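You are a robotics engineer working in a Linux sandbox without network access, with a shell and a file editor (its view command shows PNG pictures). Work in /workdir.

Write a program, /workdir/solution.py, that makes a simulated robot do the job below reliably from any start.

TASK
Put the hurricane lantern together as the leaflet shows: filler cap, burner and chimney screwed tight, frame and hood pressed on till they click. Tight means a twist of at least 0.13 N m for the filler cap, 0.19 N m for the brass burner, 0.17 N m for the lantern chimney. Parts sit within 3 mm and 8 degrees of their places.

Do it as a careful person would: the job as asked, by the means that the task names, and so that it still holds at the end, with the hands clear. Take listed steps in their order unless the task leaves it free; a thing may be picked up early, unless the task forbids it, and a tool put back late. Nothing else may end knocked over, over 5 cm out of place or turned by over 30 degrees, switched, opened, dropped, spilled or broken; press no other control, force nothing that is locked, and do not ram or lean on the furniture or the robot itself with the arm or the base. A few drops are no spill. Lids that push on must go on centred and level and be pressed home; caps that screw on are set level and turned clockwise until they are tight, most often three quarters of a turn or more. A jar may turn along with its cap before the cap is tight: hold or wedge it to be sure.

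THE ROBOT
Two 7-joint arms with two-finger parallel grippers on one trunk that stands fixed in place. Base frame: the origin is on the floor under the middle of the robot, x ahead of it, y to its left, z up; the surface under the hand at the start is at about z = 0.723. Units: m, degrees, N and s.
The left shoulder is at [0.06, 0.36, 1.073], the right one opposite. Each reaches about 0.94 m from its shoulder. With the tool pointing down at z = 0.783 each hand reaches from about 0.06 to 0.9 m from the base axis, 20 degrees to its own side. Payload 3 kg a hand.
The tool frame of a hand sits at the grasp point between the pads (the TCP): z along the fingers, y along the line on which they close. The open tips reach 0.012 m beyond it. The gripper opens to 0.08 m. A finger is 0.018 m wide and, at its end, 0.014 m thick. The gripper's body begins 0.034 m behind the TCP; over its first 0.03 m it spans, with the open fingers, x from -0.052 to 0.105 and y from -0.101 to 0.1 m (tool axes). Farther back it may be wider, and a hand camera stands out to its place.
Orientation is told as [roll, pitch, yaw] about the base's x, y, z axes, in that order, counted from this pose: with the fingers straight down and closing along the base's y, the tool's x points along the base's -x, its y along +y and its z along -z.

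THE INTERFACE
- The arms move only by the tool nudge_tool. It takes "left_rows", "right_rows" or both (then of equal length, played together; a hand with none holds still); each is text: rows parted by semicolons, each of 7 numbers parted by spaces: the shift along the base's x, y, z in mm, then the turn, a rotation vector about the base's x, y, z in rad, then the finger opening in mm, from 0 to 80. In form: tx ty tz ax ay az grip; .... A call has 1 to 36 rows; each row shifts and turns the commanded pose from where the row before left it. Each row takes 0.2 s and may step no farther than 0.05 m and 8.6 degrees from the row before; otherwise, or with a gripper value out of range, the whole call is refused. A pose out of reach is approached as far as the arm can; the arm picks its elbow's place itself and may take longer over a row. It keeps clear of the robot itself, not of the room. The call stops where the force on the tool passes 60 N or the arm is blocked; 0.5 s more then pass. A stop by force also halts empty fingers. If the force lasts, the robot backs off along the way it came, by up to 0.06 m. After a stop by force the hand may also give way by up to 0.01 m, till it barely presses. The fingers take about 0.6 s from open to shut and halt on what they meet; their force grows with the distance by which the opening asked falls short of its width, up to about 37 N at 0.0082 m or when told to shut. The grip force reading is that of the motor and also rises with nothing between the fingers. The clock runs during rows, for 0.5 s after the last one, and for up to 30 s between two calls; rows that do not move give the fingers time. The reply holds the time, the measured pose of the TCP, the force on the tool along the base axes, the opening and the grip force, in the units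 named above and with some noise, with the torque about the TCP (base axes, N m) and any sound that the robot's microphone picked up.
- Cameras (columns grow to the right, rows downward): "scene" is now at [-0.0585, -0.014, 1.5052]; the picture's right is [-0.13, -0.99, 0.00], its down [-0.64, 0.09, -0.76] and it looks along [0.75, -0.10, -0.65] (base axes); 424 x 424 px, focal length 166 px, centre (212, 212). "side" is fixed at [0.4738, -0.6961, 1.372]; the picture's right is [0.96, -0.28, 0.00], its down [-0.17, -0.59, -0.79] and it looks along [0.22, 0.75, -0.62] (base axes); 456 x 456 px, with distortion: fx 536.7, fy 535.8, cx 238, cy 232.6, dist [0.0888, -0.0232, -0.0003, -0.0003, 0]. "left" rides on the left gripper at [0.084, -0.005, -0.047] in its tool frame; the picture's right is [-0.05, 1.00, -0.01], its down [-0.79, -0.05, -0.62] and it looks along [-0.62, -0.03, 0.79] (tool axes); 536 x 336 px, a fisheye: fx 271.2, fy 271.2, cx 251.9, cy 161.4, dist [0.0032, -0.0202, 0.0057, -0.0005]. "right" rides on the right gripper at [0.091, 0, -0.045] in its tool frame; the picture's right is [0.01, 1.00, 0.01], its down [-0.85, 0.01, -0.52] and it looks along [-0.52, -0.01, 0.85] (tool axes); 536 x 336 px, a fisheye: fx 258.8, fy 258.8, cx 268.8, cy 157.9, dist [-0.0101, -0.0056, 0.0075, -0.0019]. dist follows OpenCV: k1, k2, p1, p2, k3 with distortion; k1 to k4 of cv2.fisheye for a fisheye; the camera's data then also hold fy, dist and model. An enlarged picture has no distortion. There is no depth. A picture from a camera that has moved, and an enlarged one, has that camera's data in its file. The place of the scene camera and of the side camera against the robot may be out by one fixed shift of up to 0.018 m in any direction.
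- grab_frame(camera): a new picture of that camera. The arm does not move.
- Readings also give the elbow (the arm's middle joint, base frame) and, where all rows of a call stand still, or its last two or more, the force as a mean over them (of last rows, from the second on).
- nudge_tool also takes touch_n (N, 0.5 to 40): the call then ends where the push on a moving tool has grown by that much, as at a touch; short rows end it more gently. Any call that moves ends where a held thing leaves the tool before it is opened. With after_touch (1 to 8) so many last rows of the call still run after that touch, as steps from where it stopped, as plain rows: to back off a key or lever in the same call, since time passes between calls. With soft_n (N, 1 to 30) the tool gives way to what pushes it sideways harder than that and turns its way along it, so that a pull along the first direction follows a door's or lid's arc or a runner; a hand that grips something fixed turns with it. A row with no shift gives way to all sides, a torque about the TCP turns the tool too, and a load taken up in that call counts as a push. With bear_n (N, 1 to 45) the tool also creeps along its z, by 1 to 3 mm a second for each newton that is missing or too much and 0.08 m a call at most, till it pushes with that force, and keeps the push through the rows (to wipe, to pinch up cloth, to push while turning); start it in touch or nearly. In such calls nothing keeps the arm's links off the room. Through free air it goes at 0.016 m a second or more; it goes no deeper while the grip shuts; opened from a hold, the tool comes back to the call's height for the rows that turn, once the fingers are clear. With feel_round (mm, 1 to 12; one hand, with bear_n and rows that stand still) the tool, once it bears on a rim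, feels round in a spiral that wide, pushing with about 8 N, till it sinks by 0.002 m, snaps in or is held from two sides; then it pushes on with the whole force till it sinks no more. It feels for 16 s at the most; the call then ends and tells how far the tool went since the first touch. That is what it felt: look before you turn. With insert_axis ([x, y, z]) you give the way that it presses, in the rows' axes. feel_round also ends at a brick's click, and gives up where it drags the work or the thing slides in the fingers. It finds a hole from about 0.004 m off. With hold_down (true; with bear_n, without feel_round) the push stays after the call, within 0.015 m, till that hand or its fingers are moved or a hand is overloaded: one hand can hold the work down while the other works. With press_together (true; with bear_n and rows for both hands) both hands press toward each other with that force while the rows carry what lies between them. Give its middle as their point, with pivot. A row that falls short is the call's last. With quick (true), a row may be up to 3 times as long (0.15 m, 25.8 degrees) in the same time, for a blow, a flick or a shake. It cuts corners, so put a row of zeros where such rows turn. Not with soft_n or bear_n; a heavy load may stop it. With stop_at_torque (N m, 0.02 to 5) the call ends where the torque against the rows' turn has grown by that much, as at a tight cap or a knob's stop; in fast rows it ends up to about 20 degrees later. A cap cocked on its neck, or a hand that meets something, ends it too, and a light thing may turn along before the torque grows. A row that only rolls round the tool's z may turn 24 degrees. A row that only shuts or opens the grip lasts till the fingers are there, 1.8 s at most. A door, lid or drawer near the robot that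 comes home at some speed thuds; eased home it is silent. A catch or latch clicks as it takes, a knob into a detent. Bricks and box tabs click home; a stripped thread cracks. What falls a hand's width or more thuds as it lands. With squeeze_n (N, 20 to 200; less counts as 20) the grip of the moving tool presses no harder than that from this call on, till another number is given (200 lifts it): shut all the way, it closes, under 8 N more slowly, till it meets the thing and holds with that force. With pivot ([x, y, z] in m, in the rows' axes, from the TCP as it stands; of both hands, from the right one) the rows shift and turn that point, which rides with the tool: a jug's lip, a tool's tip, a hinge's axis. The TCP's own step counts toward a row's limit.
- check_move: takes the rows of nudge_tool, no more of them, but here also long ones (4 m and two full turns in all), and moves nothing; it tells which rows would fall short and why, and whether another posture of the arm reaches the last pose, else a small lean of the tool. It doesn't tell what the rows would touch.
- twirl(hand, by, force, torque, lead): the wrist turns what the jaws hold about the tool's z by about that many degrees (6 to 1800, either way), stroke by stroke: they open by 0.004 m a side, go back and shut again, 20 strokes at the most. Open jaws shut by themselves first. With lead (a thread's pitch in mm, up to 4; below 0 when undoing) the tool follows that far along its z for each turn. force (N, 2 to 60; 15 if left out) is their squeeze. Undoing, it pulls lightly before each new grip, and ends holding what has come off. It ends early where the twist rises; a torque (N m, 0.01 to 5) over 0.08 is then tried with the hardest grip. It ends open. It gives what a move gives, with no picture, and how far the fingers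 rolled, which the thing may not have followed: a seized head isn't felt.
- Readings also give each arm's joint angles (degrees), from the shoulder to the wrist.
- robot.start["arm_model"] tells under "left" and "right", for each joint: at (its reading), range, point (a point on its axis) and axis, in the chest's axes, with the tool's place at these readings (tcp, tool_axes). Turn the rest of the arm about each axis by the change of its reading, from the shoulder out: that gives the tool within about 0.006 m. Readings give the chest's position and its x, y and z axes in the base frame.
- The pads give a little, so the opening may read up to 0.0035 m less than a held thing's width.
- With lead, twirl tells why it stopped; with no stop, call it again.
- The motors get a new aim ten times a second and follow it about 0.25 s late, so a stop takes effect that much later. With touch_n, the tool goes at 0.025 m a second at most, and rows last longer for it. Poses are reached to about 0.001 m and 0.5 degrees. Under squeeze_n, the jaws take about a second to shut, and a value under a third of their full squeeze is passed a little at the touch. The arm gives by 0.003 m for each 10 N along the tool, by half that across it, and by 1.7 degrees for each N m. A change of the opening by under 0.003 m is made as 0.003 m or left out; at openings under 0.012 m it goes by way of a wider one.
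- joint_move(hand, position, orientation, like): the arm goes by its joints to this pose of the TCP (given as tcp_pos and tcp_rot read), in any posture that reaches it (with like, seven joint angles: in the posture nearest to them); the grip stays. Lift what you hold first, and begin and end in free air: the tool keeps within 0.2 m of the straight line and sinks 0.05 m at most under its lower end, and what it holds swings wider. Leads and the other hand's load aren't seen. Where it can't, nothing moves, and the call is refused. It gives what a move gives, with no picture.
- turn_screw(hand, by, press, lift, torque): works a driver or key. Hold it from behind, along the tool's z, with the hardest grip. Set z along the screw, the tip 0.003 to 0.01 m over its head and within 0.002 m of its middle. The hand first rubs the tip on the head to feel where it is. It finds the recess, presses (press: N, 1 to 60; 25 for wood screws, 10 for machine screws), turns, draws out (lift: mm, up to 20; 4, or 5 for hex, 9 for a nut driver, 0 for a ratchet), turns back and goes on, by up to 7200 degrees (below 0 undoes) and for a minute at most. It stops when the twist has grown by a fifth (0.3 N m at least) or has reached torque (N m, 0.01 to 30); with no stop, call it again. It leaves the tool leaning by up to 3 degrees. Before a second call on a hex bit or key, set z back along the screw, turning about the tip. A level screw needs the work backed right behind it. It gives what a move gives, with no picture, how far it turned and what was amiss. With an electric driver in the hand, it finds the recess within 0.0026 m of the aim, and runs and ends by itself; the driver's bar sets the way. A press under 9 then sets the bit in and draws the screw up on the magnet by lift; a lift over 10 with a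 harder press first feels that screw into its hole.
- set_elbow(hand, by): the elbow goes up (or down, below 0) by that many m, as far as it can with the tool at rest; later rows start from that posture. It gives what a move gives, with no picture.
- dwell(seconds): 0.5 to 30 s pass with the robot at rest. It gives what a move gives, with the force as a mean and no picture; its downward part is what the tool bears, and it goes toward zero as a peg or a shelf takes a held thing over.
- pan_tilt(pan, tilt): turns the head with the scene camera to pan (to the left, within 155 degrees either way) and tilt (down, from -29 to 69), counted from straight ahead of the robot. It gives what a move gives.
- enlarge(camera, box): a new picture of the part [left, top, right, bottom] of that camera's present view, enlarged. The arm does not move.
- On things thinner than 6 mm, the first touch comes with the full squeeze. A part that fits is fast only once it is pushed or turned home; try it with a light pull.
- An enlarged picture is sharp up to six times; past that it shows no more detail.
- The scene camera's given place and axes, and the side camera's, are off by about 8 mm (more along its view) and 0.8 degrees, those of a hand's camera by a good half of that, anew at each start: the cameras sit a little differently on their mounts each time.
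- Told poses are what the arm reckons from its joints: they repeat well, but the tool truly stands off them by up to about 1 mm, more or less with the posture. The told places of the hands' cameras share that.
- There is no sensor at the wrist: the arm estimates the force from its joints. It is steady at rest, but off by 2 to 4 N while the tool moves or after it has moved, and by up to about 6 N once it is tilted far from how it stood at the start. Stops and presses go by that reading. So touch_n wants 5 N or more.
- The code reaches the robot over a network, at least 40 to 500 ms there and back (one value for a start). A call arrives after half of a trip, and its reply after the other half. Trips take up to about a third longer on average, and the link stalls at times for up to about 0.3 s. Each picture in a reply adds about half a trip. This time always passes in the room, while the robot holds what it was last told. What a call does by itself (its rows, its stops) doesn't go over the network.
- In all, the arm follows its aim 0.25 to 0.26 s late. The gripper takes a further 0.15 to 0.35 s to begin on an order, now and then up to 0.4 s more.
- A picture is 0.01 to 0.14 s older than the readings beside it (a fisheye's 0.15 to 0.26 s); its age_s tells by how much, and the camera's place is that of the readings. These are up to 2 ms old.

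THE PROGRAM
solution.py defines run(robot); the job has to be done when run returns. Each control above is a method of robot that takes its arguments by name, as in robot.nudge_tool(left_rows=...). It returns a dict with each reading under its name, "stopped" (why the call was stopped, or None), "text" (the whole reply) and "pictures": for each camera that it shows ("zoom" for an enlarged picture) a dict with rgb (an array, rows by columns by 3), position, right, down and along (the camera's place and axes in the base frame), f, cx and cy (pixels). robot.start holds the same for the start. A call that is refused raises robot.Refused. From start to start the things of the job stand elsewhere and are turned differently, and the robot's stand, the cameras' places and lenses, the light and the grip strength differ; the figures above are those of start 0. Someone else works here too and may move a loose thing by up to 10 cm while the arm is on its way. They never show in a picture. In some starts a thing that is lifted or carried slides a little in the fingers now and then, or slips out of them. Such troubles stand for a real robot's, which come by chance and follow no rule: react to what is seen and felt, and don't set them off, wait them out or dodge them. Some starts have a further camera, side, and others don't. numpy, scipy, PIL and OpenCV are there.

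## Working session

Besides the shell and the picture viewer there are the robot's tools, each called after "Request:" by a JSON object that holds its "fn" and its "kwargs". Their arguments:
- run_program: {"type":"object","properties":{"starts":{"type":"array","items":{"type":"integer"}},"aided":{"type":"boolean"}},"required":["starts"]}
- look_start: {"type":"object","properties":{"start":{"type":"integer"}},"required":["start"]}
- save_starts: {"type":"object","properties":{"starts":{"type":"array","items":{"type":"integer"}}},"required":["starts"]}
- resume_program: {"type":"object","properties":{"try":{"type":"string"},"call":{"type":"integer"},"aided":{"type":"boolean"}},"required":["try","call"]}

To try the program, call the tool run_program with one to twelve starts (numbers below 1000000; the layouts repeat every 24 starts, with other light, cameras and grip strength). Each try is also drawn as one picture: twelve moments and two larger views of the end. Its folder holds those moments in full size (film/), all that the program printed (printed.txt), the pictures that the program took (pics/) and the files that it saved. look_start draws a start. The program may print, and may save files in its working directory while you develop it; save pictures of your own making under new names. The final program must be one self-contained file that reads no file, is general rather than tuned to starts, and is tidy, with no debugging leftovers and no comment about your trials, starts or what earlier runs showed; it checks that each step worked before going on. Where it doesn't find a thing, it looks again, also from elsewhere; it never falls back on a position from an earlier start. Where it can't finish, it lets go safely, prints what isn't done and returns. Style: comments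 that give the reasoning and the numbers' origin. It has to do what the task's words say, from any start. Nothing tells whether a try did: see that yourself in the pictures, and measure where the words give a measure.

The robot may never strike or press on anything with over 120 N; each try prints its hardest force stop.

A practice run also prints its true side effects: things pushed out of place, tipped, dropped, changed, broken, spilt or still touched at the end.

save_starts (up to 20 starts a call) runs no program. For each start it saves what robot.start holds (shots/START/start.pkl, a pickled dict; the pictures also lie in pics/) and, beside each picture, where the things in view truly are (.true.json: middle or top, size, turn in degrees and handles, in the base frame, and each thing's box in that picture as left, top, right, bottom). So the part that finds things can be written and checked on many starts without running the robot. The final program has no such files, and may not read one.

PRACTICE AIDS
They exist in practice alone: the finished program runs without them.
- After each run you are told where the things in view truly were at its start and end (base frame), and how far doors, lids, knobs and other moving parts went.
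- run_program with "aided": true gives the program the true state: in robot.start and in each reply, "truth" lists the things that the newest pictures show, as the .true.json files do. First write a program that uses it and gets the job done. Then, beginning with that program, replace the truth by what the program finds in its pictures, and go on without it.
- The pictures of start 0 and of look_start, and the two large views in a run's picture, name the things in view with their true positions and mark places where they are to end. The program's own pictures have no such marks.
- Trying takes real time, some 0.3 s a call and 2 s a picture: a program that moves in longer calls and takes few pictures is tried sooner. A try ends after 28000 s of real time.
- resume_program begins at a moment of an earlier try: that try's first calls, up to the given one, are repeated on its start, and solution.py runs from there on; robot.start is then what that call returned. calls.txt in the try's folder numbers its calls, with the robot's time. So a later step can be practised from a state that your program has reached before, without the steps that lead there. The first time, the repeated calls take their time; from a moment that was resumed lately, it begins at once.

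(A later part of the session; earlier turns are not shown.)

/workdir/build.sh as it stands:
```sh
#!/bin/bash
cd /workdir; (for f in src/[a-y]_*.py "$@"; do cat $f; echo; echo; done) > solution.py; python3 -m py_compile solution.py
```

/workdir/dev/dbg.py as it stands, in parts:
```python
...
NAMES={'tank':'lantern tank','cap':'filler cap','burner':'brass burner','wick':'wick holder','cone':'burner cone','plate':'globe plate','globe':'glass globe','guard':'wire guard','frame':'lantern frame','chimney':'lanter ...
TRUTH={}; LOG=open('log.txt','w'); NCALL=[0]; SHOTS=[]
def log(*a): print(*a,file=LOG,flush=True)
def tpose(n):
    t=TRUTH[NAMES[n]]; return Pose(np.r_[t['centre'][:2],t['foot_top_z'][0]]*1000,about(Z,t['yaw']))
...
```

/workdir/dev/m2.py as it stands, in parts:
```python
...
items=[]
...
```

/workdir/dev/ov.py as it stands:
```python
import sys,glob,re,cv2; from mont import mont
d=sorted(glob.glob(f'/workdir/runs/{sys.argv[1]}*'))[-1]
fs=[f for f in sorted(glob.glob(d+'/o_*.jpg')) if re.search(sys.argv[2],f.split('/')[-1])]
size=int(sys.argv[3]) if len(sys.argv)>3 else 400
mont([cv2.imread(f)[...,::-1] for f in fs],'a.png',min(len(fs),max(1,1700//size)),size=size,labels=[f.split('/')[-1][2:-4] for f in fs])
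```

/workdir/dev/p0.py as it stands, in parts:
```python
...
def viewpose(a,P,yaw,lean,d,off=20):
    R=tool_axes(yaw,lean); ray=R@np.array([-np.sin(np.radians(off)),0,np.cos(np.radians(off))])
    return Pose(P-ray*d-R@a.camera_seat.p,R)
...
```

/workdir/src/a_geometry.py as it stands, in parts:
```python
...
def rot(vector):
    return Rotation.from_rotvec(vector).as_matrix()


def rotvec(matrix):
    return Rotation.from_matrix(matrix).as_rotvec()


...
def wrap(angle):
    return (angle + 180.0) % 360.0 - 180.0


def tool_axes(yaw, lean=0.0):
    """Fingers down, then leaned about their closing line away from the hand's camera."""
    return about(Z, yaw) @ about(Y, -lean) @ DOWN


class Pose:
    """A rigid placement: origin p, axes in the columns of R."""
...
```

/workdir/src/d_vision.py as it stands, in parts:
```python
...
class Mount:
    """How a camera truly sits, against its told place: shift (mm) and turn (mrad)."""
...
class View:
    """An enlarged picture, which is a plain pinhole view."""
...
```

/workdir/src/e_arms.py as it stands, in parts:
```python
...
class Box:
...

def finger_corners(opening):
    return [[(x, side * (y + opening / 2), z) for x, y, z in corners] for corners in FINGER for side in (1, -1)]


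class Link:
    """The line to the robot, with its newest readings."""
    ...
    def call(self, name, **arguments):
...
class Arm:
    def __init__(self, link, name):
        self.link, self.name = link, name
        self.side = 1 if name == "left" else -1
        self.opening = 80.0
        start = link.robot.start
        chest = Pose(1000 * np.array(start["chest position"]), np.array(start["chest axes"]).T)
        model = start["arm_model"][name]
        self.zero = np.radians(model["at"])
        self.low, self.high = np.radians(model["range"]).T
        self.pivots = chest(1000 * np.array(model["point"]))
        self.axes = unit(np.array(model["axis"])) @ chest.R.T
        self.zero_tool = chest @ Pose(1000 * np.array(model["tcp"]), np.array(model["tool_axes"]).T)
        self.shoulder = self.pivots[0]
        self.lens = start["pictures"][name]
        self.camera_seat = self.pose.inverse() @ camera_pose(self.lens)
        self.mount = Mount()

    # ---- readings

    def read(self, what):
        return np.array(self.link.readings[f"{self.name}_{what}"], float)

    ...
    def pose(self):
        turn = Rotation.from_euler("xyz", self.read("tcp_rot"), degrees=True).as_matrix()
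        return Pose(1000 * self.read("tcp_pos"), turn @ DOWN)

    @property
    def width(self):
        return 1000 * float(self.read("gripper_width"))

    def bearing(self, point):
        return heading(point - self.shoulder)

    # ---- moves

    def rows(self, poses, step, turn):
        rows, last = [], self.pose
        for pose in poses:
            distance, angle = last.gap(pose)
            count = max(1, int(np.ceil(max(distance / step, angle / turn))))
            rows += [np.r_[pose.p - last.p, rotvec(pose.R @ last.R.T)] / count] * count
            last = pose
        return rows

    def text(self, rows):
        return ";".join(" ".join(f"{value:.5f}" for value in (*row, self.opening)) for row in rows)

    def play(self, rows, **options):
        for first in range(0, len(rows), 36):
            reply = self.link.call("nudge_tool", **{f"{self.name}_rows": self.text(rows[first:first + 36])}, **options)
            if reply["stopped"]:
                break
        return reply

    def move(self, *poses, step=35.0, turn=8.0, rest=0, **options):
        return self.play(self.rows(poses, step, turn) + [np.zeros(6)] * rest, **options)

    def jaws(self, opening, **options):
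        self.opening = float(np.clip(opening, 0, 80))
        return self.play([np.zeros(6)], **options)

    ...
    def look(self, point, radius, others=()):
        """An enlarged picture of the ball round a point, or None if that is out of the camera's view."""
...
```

```bash
cd /workdir; cut -c1-330 runs/007*/log.txt; cd dev; python3 ov.py 007 'cal[03]|lift|cap|hover' 400
```

```text
  #1 nudge t1.8  r [ 449.6 -399.9 999.8] [0.2 0. 0. ] F[-0.9 0.2 -0.3] M[-0.11 0. 0.07] w79.9 g0.0 
  #2 nudge t5.2  l [801.4 84.4 888.7] [ 0.2 -0.2 -20.1] F[1. 0.6 0.1] M[ 0.05 0.15 -0.06] w79.9 g0.2 
  #4 nudge t7.9  l [788.4 73. 890.3] [ 0. 0.3 -80.4] F[-0.7 -1.3 -0.5] M[ 0.21 -0.02 0.02] w79.9 g0.1 
  #6 nudge t11.7  l [800.7 100.3 888.5] [-0.4 0. 29.4] F[-0.5 -1.2 -0.6] M[0.15 0.04 0.03] w79.9 g0.0 
  #8 nudge t14.4  l [671.6 133.4 889.5] [ 0.3 -30.1 -20.6] F[ 1. -0.5 -1.4] M[0.04 0.04 0.02] w79.9 g0.2 
calib left [783.85  91.56 725.88] -171.72660020423615 0.9804084289030561 0.6928160569220659 [ -0.02  -2.75   4.13  -9.52  10.26 -10.45] tank [784, 91, 750] yaw -172.0 tilt 0 z [727, 774]
  #10 nudge t17.1  l [783.9 90.7 796.2] [ -0.2 0.1 -20. ] F[0. 0.6 0.3] M[0.05 0.02 0.07] w32.3 g0.0 
  #11 nudge t18.4  l [783.6 92.4 771.1] [ 0. -0.2 -20.5] F[-0.1 1. 0.4] M[0. 0.05 0.02] w32.3 g0.1 
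  #12 nudge t19.2  l [784. 91.2 771. ] [ -0.2 0.2 -20.5] F[-0.6 1. 0.2] M[-0.01 0.01 0. ] w32.3 g0.1 
  #13 nudge t20.0  l [784. 92.1 771. ] [ 0.3 0. -20.1] F[-1.2 0.6 -0.8] M[-0.04 -0.06 -0.05] w32.3 g0.0 
  #14 nudge t21.1  l [783.9 91.7 771.2] [ 0.1 0. -20.1] F[-0.9 -0.5 -0.7] M[-0.09 -0.04 -0.02] w18.8 g62.1 
  #15 dwell t22.2 {'seconds': 0.5}  
  #16 nudge t23.8  l [784. 92. 779.1] [ 0.3 0. -20.2] F[-0.7 1. -3.8] M[-0.13 -0.06 0.02] w18.8 g61.1 
tank [784, 91, 758] yaw -172.0 tilt 0 z [734, 782]
  #18 nudge t25.4  l [719.3 62.2 778.8] [ 0.3 0. -20.2] F[-0.3 -0.4 -2.8] M[0.04 0.14 0.07] w18.8 g62.3 
  #19 nudge t26.4 {'touch_n': 8} l [719.2 60.6 771.4] [ 0.1 0. -20.1] F[-0.4 0.1 1. ] M[ 0.18 -0.16 0.18] w18.8 g62.1 
  #20 nudge t28.0  l [719. 60.5 771.5] [ 0.2 0. -20.2] F[-0.6 -0.5 -2. ] M[0.11 0.01 0.05] w39.9 g0.1 
  #21 nudge t30.8  l [700.4 83.8 871.1] [ -0.3 -10.1 -49.4] F[ 0.5 0.2 -1.1] M[0.08 0.15 0.05] w39.9 g0.1 
see tank  [719.31  60.65 725.35] d [ 0.47 -0.91 -0.53] axis [ 0.02 -0.03] 0.73 tank [719, 60, 750] yaw -173.0 tilt 0 z [727, 774]
  #23 nudge t33.3  l [690.3 61.6 873.8] [ 0.3 -9.9 0.6] F[ 0.1 -0.2 -0.3] M[-0.04 0.06 -0.02] w39.9 g0.1 
see tank  [719.2   60.94 725.71] d [-0.11  0.29  0.36] axis [ 0.07 -0.07] 0.73 tank [719, 60, 750] yaw -173.0 tilt 0 z [727, 774]
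  #25 nudge t36.5  l [658.3 301.9 858.3] [ -0.3 -9.9 -31.9] F[ 0.6 0. -1.1] M[-0.02 0.18 0.09] w39.9 g0.1 
see cap  [681.08 287.75 724.86] d [-0.92  0.75 -2.14] axis [-0. -0.] 0.83 cap [682, 287, 734] yaw -130.0 tilt 0 z [727, 741]
  #27 nudge t39.0  l [655. 278.8 859.7] [ 0. -10.1 18.5] F[ 0.3 -1. -0.9] M[ 0.22 -0.03 0.08] w39.9 g0.1 
see cap  [681.17 287.7  724.76] d [ 0.09 -0.05 -0.1 ] axis [-0. -0.] 0.82 cap [682, 287, 734] yaw -130.0 tilt 0 z [727, 741]
  #29 nudge t41.7  l [681. 287.2 762.9] [ 0.2 0. -6.8] F[-0.6 0.3 -1.6] M[-0.11 0.03 0.16] w36.0 g0.1 
  #30 nudge t42.9  l [680.8 287.5 738.7] [ 0.2 0. -6.9] F[-1. 0.4 0.8] M[-0.19 -0.01 0.15] w36.0 g0.1 
  #31 nudge t43.6  l [680.9 287.6 738.9] [-0.3 -0.1 -6.4] F[-0.8 -1.8 2. ] M[-0.01 0.02 0.18] w35.6 g0.1 
  #32 nudge t44.4  l [681.2 287.7 738.8] [-0.2 0. -6.2] F[-3.6 -2.4 4.2] M[0.05 0.03 0.27] w35.6 g0.1 
  #33 nudge t45.6  l [682. 290.5 738.8] [ 0. 0. -6.4] F[-0.1 3.2 4.1] M[0.01 0.08 0.05] w0.0 g47.5 
  #34 nudge t49.8  l [713.7 97.8 789.6] [ 0.2 0.3 -82.7] F[-0.8 0.6 -0.6] M[-0.01 0.06 0.18] w0.0 g47.9 
see cap held [710.79  97.88 775.74] d [-0.03 -0.14  0.19] axis [-0.17 -0.37] 0.06 cap [742, 212, 734] yaw -128.0 tilt 0 z [727, 741]
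held [ 0.38 -2.92 13.85]
see tank hover [719.88  54.18 724.46] d [ 0.68 -6.76 -1.25] axis [ 0.05 -0.08] 0.66 tank [720, 53, 750] yaw -173.0 tilt 0 z [727, 774]
  #37 nudge t51.0  l [713.9 101.4 780.3] [ -0.3 -0.2 -82.2] F[ 0.3 0.2 -0.4] M[0.03 0.04 0.1 ] w0.0 g46.8 
  #38 nudge t51.8  l [713.6 101.2 780. ] [ 0.2 -0.2 -82.7] F[ 0. -0.1 -0.2] M[0.04 0.02 0.1 ] w0.0 g47.3 
  #39 nudge t52.5  l [714.4 100.6 780.7] [ -0.2 0.3 -82.2] F[-0.3 0.2 -0.1] M[0.01 0.02 0.1 ] w0.0 g47.2 
  #40 nudge t54.1 {'touch_n': 6} l [714.1 100.8 779.6] [ -0.3 0.3 -82.2] F[-0.5 0.3 0.2] M[0.02 0.03 0.08] w0.0 g47.8 ["stopped in row 5 (left hand): the force on the tool changed by as much as was asked; the commanded pose now lies on the row's line, as far along as the tool got"]
  #41 dwell t55.2 {'seconds': 0.5}  
see cap on [710.96 100.77 765.84] d [-0.11 -0.07  0.07] axis [ 0.27 -0.32] 0.14 cap [742, 212, 734] yaw -128.0 tilt 0 z [727, 741]
depth [ 2.97  0.16 -0.17]
  #43 twirl t57.4 {'by': 400, 'force': 25, 'torque': 0.25, 'lead': 2} l [714.1 100.8 779.6] [ -0.3 0.3 -82.2] F[-0.5 0.4 0.1] M[0.01 0.02 0.08] w0.0 g46.9 ['fingers rolled: 0.0', 'strokes: 0', 'stopped: the jaws are shut, and hold nothing']
```

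View /workdir/view/a.png

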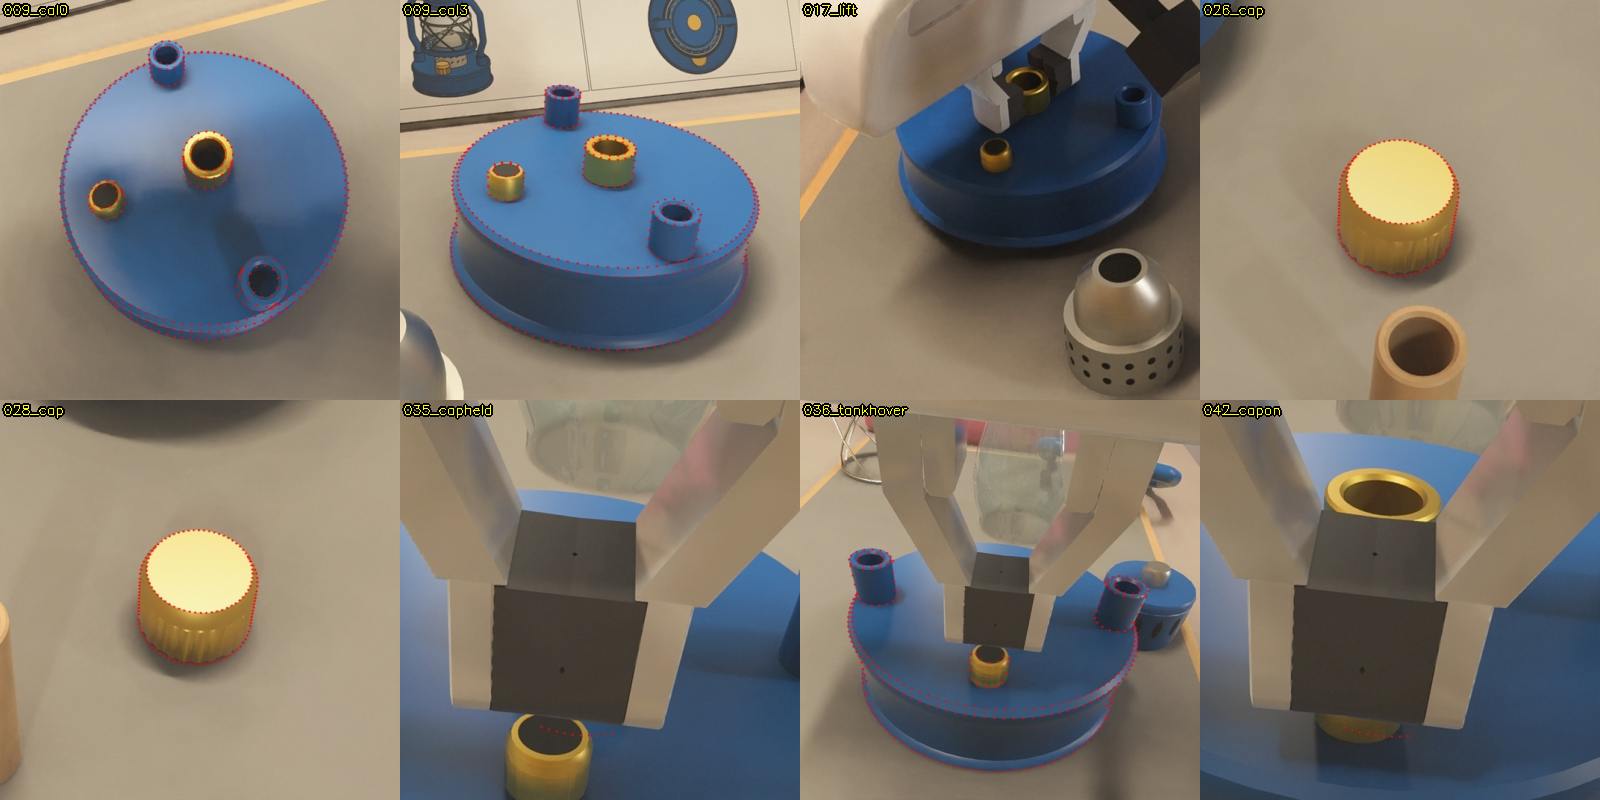

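```bash
cd /workdir
python3 - <<'E'
import re
p='/workdir/src/e_arms.py'; s=open(p).read()
s=s.replace('''    # ---- moves
''','''    # ---- reach

    def chain(self, joints):
        """Tool pose and joint axes for many postures at once."""
        R, p = np.eye(3)[None].repeat(len(joints), 0), np.zeros((len(joints), 3))
        axes, pivots = [], []
        for axis, pivot, turn in zip(self.axes, self.pivots, (joints - self.zero).T):
            axes.append(R @ axis)
            pivots.append(R @ pivot + p)
            R = R @ rot(turn[:, None] * axis)
            p = pivots[-1] - R @ pivot
        return R @ self.zero_tool.p + p, R @ self.zero_tool.R, np.stack(axes, 1), np.stack(pivots, 1)

    def solve(self, poses):
        """Postures for tool poses, and the slack of each: how many mm the arm could still stretch,
        less if a joint is near its stop (1 mm a degree). Below 0 the pose is out of reach."""
        p, R = np.array([pose.p for pose in poses]), np.array([pose.R for pose in poses])
        usual = np.radians([0, 35, 0, 95, 0, 50, 0])  # elbow up, hand down over the table
        joints = usual[None].repeat(len(p), 0)
        joints[:, 0] = np.arctan2(*(p - self.shoulder)[:, 1::-1].T) * self.axes[0, 2]
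        _, now, axes, _ = self.chain(joints)
        own = now.transpose(0, 2, 1) @ R
        roll = np.arctan2(own[:, 1, 0] - own[:, 0, 1], own[:, 0, 0] + own[:, 1, 1])
        middle = (self.low[6] + self.high[6]) / 2
        roll *= np.sign((axes[:, 6] * now[:, :, 2]).sum(1))
        joints[:, 6] = middle + np.radians(wrap(np.degrees(roll - middle)))
        for _ in range(25):
            at, now, axes, pivots = self.chain(joints)
            miss = np.c_[(p - at) / 300, rotvec(R @ now.transpose(0, 2, 1))]
            slopes = np.concatenate([np.cross(axes, at[:, None] - pivots) / 300, axes], 2)
            normal = slopes.transpose(0, 2, 1) @ slopes + 0.002 * np.eye(6)
            step = (slopes @ np.linalg.solve(normal, miss[..., None]))[..., 0]
            joints = joints + step / np.maximum(1, np.abs(step).max(1, keepdims=True) / 0.4)
            joints[:, 3] = np.maximum(joints[:, 3], np.radians(30))  # the arm is straight at 27
        stretch = FULL_STRETCH - np.linalg.norm(pivots[:, 4] + p - at - self.shoulder, axis=1)
        stops = np.degrees(np.minimum(joints - self.low, self.high - joints).min(1)) - 4
        slack = np.minimum(stretch, stops)
        return joints, np.where(np.linalg.norm(miss, axis=1) < 0.01, slack, np.minimum(slack, -1))

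    def slack(self, poses):
        return self.solve(poses)[1] if len(poses) else np.zeros(0)

    # ---- moves
''')
s=s.replace('''def finger_corners''','''FULL_STRETCH = 717.0  # shoulder to wrist; the links add up to 719


def finger_corners''',1).replace("-65))]\n\n\nFULL","-65))]\nFULL")
s=s.replace('''        rows, last = [], self.pose
''','''        rows, last = [], self.aim
''')
s=s.replace('''        for first in range(0, len(rows), 36):
            reply = self.link.call("nudge_tool", **{f"{self.name}_rows": self.text(rows[first:first + 36])}, **options)
            if reply["stopped"]:
                break
        return reply
''','''        for first in range(0, len(rows), 36):
            batch = rows[first:first + 36]
            reply = self.link.call("nudge_tool", **{f"{self.name}_rows": self.text(batch)}, **options)
            if reply["stopped"] or "bear_n" in options or "soft_n" in options:
                self.aim = self.pose
                break
            for row in batch:
                self.aim = Pose(self.aim.p + row[:3], rot(row[3:]) @ self.aim.R)
        return reply
''')
s=s.replace('''        self.mount = Mount()
''','''        self.mount = Mount()
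        self.aim = self.pose  # rows count from the commanded pose, not from the measured one
''')
open(p,'w').write(s)
E
cat >> dev/dbg.py <<'E'
_look=Arm.look; KEEP=[False]; TAG=['']
_vinit=View.__init__
def _dvinit(self,picture,mount,boxes=()):
    _vinit(self,picture,mount,boxes); self.picture=picture
View.__init__=_dvinit
def _dlook(self,point,radius,*a,**k):
    v=_look(self,point,radius,*a,**k)
    if v is not None and KEEP[0]:
        z=dict(v.picture); z['png']=cv2.imencode('.png',z.pop('rgb'))[1]
        z.update(tag=TAG[0],cam=self.name,call=NCALL[0],tool=(self.pose.p,self.pose.R),seat=(self.camera_seat.p,self.camera_seat.R),width=self.width,mount=self.mount.error.copy(),
                 boxes=[(b.pose.p,b.pose.R,b.low,b.high) for b in v.boxes],truth={n:TRUTH.get(m) for n,m in NAMES.items()},point=point)
        with open('shots.pkl','ab') as f: pickle.dump(z,f)
    return v
Arm.look=_dlook
E
cat >> dev/lib.py <<'E'
def load(run):
    out=[]
    with open(sorted(glob.glob(f'/workdir/runs/{run}*'))[-1]+'/shots.pkl','rb') as f:
        while True:
            try: out.append(pickle.load(f))
            except EOFError: return out
def mkview(s,mount=None):
    if mount is None: mount=Mount(); mount.error=s['mount'].copy()
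    v=View(dict(s,rgb=cv2.imdecode(s['png'],1)),mount,[Box(Pose(p,R),a,b) for p,R,a,b in s['boxes']]); v.s=s; return v
E
cat > dev/p2.py <<'E'
def run(robot):
    link=Link(robot); L,R=Arm(link,'left'),Arm(link,'right'); KEEP[0]=True
    park=lambda a:Pose([450,400*a.side,1000],tool_axes(0))
    R.move(park(R))
    for a in (L,R):
        c=tpose('tank')(23*Z); az=a.bearing(c); TAG[0]='tank'
        for dy,lean,d,off in [(0,0,330,25),(0,10,150,35),(-60*a.side,0,220,25),(50*a.side,0,220,25),(-35*a.side,15,220,30),(35*a.side,15,220,30),(0,35,260,28)]:
            P=viewpose(a,c,az+dy,lean,d,off); q,sl=a.solve([P])
            if sl[0]<3: continue
            a.move(P,rest=2); log('err',a.pose.p-P.p,np.degrees(q[0]),a.read('joint angles'),sl); a.look(c,75)
        TAG[0]='finger'
        for w in (80,40,10):
            a.jaws(w); a.move(rest=2); log('err',a.pose.p-a.aim.p); a.look(a.pose(-8*Z),w/2+38)
        a.opening=80; a.move(park(a),rest=2)
        for sg in (1,-1): a.look(a.pose([0,50*sg,-8]),26)
E
./build.sh dev/dbg.py dev/p0.py dev/p2.py
```

```text
(no output)
```

Request:
{"fn": "run_program", "kwargs": {"starts": [0,3,9,16], "aided": true}}

```text
start 0: the program ran to its end; ended at 58 s after 45 calls; force stops 0; side effects: none; picture: runs/008_start0/film.png
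truly, at the start (base frame, m): lantern tank middle [0.787, -0.013, 0.752], turned 20.0 degrees; wick holder middle [0.911, 0.139, 0.755], turned -23.0 degrees; burner cone middle [0.774, 0.088, 0.753], turned -47.0 degrees; globe plate middle [0.838, 0.209, 0.745], turned 110.0 degrees; glass globe middle [0.828, -0.172, 0.765], turned -132.0 degrees; wire guard middle [0.811, -0.286, 0.752], turned -138.0 degrees; filler cap middle [0.613, 0.128, 0.73], turned -158.0 degrees; brass burner middle [0.699, 0.157, 0.744], turned 106.0 degrees; lantern frame middle [0.657, -0.25, 0.748], turned -167.0 degrees; lantern chimney middle [0.668, -0.115, 0.745], turned -79.0 degrees; lantern hood middle [0.538, -0.065, 0.737], turned 80.0 degrees; teal pile middle [0.806, 0.44, 0.773], turned -94.0 degrees; folded baby t-shirt middle [0.812, 0.438, 0.753], turned -93.0 degrees; folded baby t-shirt middle [0.808, 0.44, 0.733], turned -95.0 degrees; yellow baby t-shirt middle [0.747, -0.502, 0.759], its own corners (two of the hem, then the upper outer ends) [[0.711, -0.519, 0.733], [0.701, -0.454, 0.728], [0.71, -0.439, 0.728], [0.808, -0.556, 0.728]], the middle of its top edge [0.738, -0.465, 0.76], 21% lying open
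truly, at the end (base frame, m): lantern tank middle [0.787, -0.013, 0.752], turned 20.0 degrees; wick holder middle [0.911, 0.139, 0.755], turned -23.0 degrees; burner cone middle [0.774, 0.088, 0.753], turned -47.0 degrees; globe plate middle [0.838, 0.209, 0.745], turned 110.0 degrees; glass globe middle [0.828, -0.172, 0.765], turned -132.0 degrees; wire guard middle [0.811, -0.286, 0.752], turned -138.0 degrees; filler cap middle [0.613, 0.128, 0.73], turned -158.0 degrees; brass burner middle [0.699, 0.157, 0.744], turned 106.0 degrees; lantern frame middle [0.657, -0.25, 0.748], turned -167.0 degrees; lantern chimney middle [0.668, -0.115, 0.745], turned -79.0 degrees; lantern hood middle [0.538, -0.065, 0.737], turned 80.0 degrees; yellow baby t-shirt middle [0.747, -0.502, 0.759], its own corners (two of the hem, then the upper outer ends) [[0.711, -0.519, 0.733], [0.701, -0.454, 0.728], [0.71, -0.439, 0.728], [0.808, -0.556, 0.728]], the middle of its top edge [0.738, -0.465, 0.76], 21% lying open; pink washing basket middle [0.741, -0.496, 0.752], turned -94.0 degrees; teal pile middle [0.806, 0.44, 0.773], turned -94.0 degrees; folded baby t-shirt middle [0.812, 0.438, 0.753], turned -93.0 degrees; folded baby t-shirt middle [0.808, 0.44, 0.733], turned -95.0 degrees

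start 3: the program ran to its end; ended at 62 s after 45 calls; force stops 0; side effects: none; picture: runs/008_start3/film.png
truly, at the start (base frame, m): lantern tank middle [0.778, 0.093, 0.758], turned -98.0 degrees; wick holder middle [0.678, 0.332, 0.761], turned -114.0 degrees; burner cone middle [0.642, 0.004, 0.759], turned 168.0 degrees; globe plate middle [0.794, 0.365, 0.751], turned 35.0 degrees; glass globe middle [0.752, -0.059, 0.771], turned 23.0 degrees; wire guard middle [0.92, -0.184, 0.756], turned 163.0 degrees; filler cap middle [0.558, 0.277, 0.736], turned -31.0 degrees; brass burner middle [0.56, 0.14, 0.744], turned 103.0 degrees; lantern frame middle [0.734, -0.186, 0.754], turned -75.0 degrees; lantern chimney middle [0.744, 0.191, 0.751], turned -111.0 degrees; lantern hood middle [0.645, 0.272, 0.749], turned -166.0 degrees; grey felt board middle [0.755, 0.101, 0.751], turned -88.0 degrees; yellow baby t-shirt middle [0.815, -0.37, 0.765], its own corners (two of the hem, then the upper outer ends) [[0.782, -0.392, 0.739], [0.763, -0.329, 0.734], [0.769, -0.313, 0.733], [0.884, -0.415, 0.733]], the middle of its top edge [0.801, -0.335, 0.766], 21% lying open
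truly, at the end (base frame, m): lantern tank middle [0.778, 0.093, 0.758], turned -98.0 degrees; wick holder middle [0.678, 0.332, 0.761], turned -114.0 degrees; burner cone middle [0.642, 0.004, 0.759], turned 168.0 degrees; globe plate middle [0.794, 0.365, 0.751], turned 35.0 degrees; glass globe middle [0.752, -0.059, 0.771], turned 23.0 degrees; wire guard middle [0.92, -0.184, 0.756], turned 163.0 degrees; filler cap middle [0.558, 0.277, 0.736], turned -31.0 degrees; brass burner middle [0.56, 0.14, 0.744], turned 103.0 degrees; lantern frame middle [0.734, -0.186, 0.754], turned -75.0 degrees; lantern chimney middle [0.744, 0.191, 0.751], turned -111.0 degrees; lantern hood middle [0.645, 0.272, 0.749], turned -166.0 degrees; teal pile middle [0.74, 0.571, 0.779], turned -86.0 degrees; folded baby t-shirt middle [0.747, 0.57, 0.759], turned -85.0 degrees; folded baby t-shirt middle [0.742, 0.571, 0.739], turned -87.0 degrees; yellow baby t-shirt middle [0.815, -0.37, 0.765], its own corners (two of the hem, then the upper outer ends) [[0.782, -0.392, 0.739], [0.763, -0.329, 0.734], [0.769, -0.313, 0.733], [0.884, -0.415, 0.733]], the middle of its top edge [0.801, -0.335, 0.766], 21% lying open; pink washing basket middle [0.809, -0.365, 0.757], turned -86.0 degrees

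start 9: the program ran to its end; ended at 61 s after 47 calls; force stops 0; side effects: none; picture: runs/008_start9/film.png
truly, at the start (base frame, m): lantern tank middle [0.785, -0.011, 0.746], turned -84.0 degrees; wick holder middle [0.765, 0.099, 0.749], turned 95.0 degrees; burner cone middle [0.872, 0.13, 0.747], turned 174.0 degrees; globe plate middle [0.829, 0.255, 0.739], turned 72.0 degrees; glass globe middle [0.809, -0.172, 0.759], turned 102.0 degrees; wire guard middle [0.783, -0.29, 0.747], turned 82.0 degrees; filler cap middle [0.637, -0.006, 0.73], turned 124.0 degrees; brass burner middle [0.568, -0.039, 0.732], turned -61.0 degrees; lantern frame middle [0.597, -0.234, 0.739], turned -127.0 degrees; lantern chimney middle [0.633, -0.086, 0.739], turned -57.0 degrees; lantern hood middle [0.566, 0.14, 0.731], turned -24.0 degrees; teal pile middle [0.81, 0.453, 0.767], turned -96.0 degrees; folded baby t-shirt middle [0.817, 0.451, 0.747], turned -95.0 degrees; grey felt board middle [0.752, 0.003, 0.739], turned -97.0 degrees; folded baby t-shirt middle [0.813, 0.453, 0.727], turned -97.0 degrees
truly, at the end (base frame, m): lantern tank middle [0.785, -0.011, 0.746], turned -84.0 degrees; wick holder middle [0.765, 0.099, 0.749], turned 95.0 degrees; burner cone middle [0.872, 0.13, 0.747], turned 174.0 degrees; globe plate middle [0.829, 0.255, 0.739], turned 72.0 degrees; glass globe middle [0.809, -0.172, 0.759], turned 102.0 degrees; wire guard middle [0.783, -0.29, 0.747], turned 82.0 degrees; filler cap middle [0.637, -0.006, 0.73], turned 124.0 degrees; brass burner middle [0.568, -0.039, 0.732], turned -61.0 degrees; lantern frame middle [0.597, -0.234, 0.739], turned -127.0 degrees; lantern chimney middle [0.633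, -0.086, 0.739], turned -57.0 degrees; lantern hood middle [0.566, 0.14, 0.731], turned -24.0 degrees; yellow baby t-shirt middle [0.72, -0.486, 0.753], its own corners (two of the hem, then the upper outer ends) [[0.685, -0.502, 0.728], [0.676, -0.438, 0.722], [0.685, -0.422, 0.722], [0.78, -0.543, 0.722]], the middle of its top edge [0.713, -0.449, 0.755], 21% lying open; pink washing basket middle [0.715, -0.481, 0.745], turned -96.0 degrees; teal pile middle [0.81, 0.453, 0.767], turned -96.0 degrees; folded baby t-shirt middle [0.817, 0.451, 0.747], turned -95.0 degrees

start 16: the program ran to its end; ended at 59 s after 45 calls; force stops 0; side effects: none; picture: runs/008_start16/film.png
truly, at the start (base frame, m): lantern tank middle [0.779, 0.106, 0.742], turned -18.0 degrees; wick holder middle [0.822, 0.456, 0.745], turned 159.0 degrees; burner cone middle [0.636, 0.014, 0.743], turned 125.0 degrees; globe plate middle [0.76, 0.401, 0.734], turned -3.0 degrees; glass globe middle [0.816, -0.013, 0.755], turned -170.0 degrees; wire guard middle [0.854, -0.136, 0.742], turned -129.0 degrees; filler cap middle [0.584, 0.267, 0.725], turned -37.0 degrees; brass burner middle [0.684, 0.259, 0.733], turned 133.0 degrees; lantern frame middle [0.692, -0.155, 0.737], turned 61.0 degrees; lantern chimney middle [0.855, 0.235, 0.734], turned 165.0 degrees; lantern hood middle [0.595, 0.174, 0.732], turned -105.0 degrees; grey felt board middle [0.743, 0.117, 0.734], turned -83.0 degrees; teal pile middle [0.711, 0.585, 0.76], turned -83.0 degrees; folded baby t-shirt middle [0.718, 0.584, 0.74], turned -83.0 degrees
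truly, at the end (base frame, m): lantern tank middle [0.779, 0.106, 0.742], turned -18.0 degrees; wick holder middle [0.822, 0.456, 0.745], turned 159.0 degrees; burner cone middle [0.636, 0.014, 0.743], turned 125.0 degrees; globe plate middle [0.76, 0.401, 0.734], turned -3.0 degrees; glass globe middle [0.816, -0.013, 0.755], turned -170.0 degrees; wire guard middle [0.854, -0.136, 0.742], turned -129.0 degrees; filler cap middle [0.584, 0.267, 0.725], turned -37.0 degrees; brass burner middle [0.684, 0.259, 0.733], turned 133.0 degrees; lantern frame middle [0.692, -0.155, 0.737], turned 61.0 degrees; lantern chimney middle [0.855, 0.235, 0.734], turned 165.0 degrees; lantern hood middle [0.595, 0.174, 0.732], turned -105.0 degrees; teal pile middle [0.711, 0.585, 0.76], turned -83.0 degrees; folded baby t-shirt middle [0.718, 0.584, 0.74], turned -83.0 degrees; folded baby t-shirt middle [0.713, 0.585, 0.72], turned -84.0 degrees
```

```bash
cd /workdir && ls && wc -l src/*.py dev/*.py && ls runs && ls -la runs/008_start0 && cat build.sh
```

```text
__pycache__
build.sh
dev
pics
runs
shots
solution.py
src
start0
view
   97 src/a_geometry.py
  112 src/b_shapes.py
   57 src/c_parts.py
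  142 src/d_vision.py
  175 src/e_arms.py
   68 dev/base0.py
   22 dev/c1.py
   24 dev/c2.py
   42 dev/dbg.py
   15 dev/e1.py
   31 dev/e2.py
   19 dev/lib.py
   44 dev/m1.py
   21 dev/m2.py
   19 dev/m3.py
   13 dev/m4.py
   11 dev/mont.py
    5 dev/ov.py
   33 dev/p0.py
   24 dev/p1.py
   15 dev/p2.py
   54 dev/shapefit.py
   10 dev/truth.py
 1053 total
003_start4
005_start0
006_start20
007_start20
008_start0
008_start16
008_start3
008_start9
total 8352
drwxr-xr-x  4 agent agent    4096 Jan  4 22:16 .
drwxr-xr-x 10 agent agent    4096 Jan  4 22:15 ..
-rw-r--r--  1 agent agent     869 Jan  1  1970 calls.txt
drwxr-xr-x  2 agent agent    4096 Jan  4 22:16 film
-rw-r--r--  1 agent agent 1216100 Jan  1  1970 film.png
-rw-r--r--  1 agent agent    4004 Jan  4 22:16 log.txt
drwxr-xr-x  2 agent agent    4096 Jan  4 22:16 pics
-rw-r--r--  1 agent agent       0 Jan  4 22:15 printed.txt
-rw-r--r--  1 agent agent 7272215 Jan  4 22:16 shots.pkl
-rw-r--r--  1 agent agent   34210 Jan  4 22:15 solution.py
#!/bin/bash
cd /workdir; (for f in src/[a-y]_*.py "$@"; do cat $f; echo; echo; done) > solution.py; python3 -m py_compile solution.py
```

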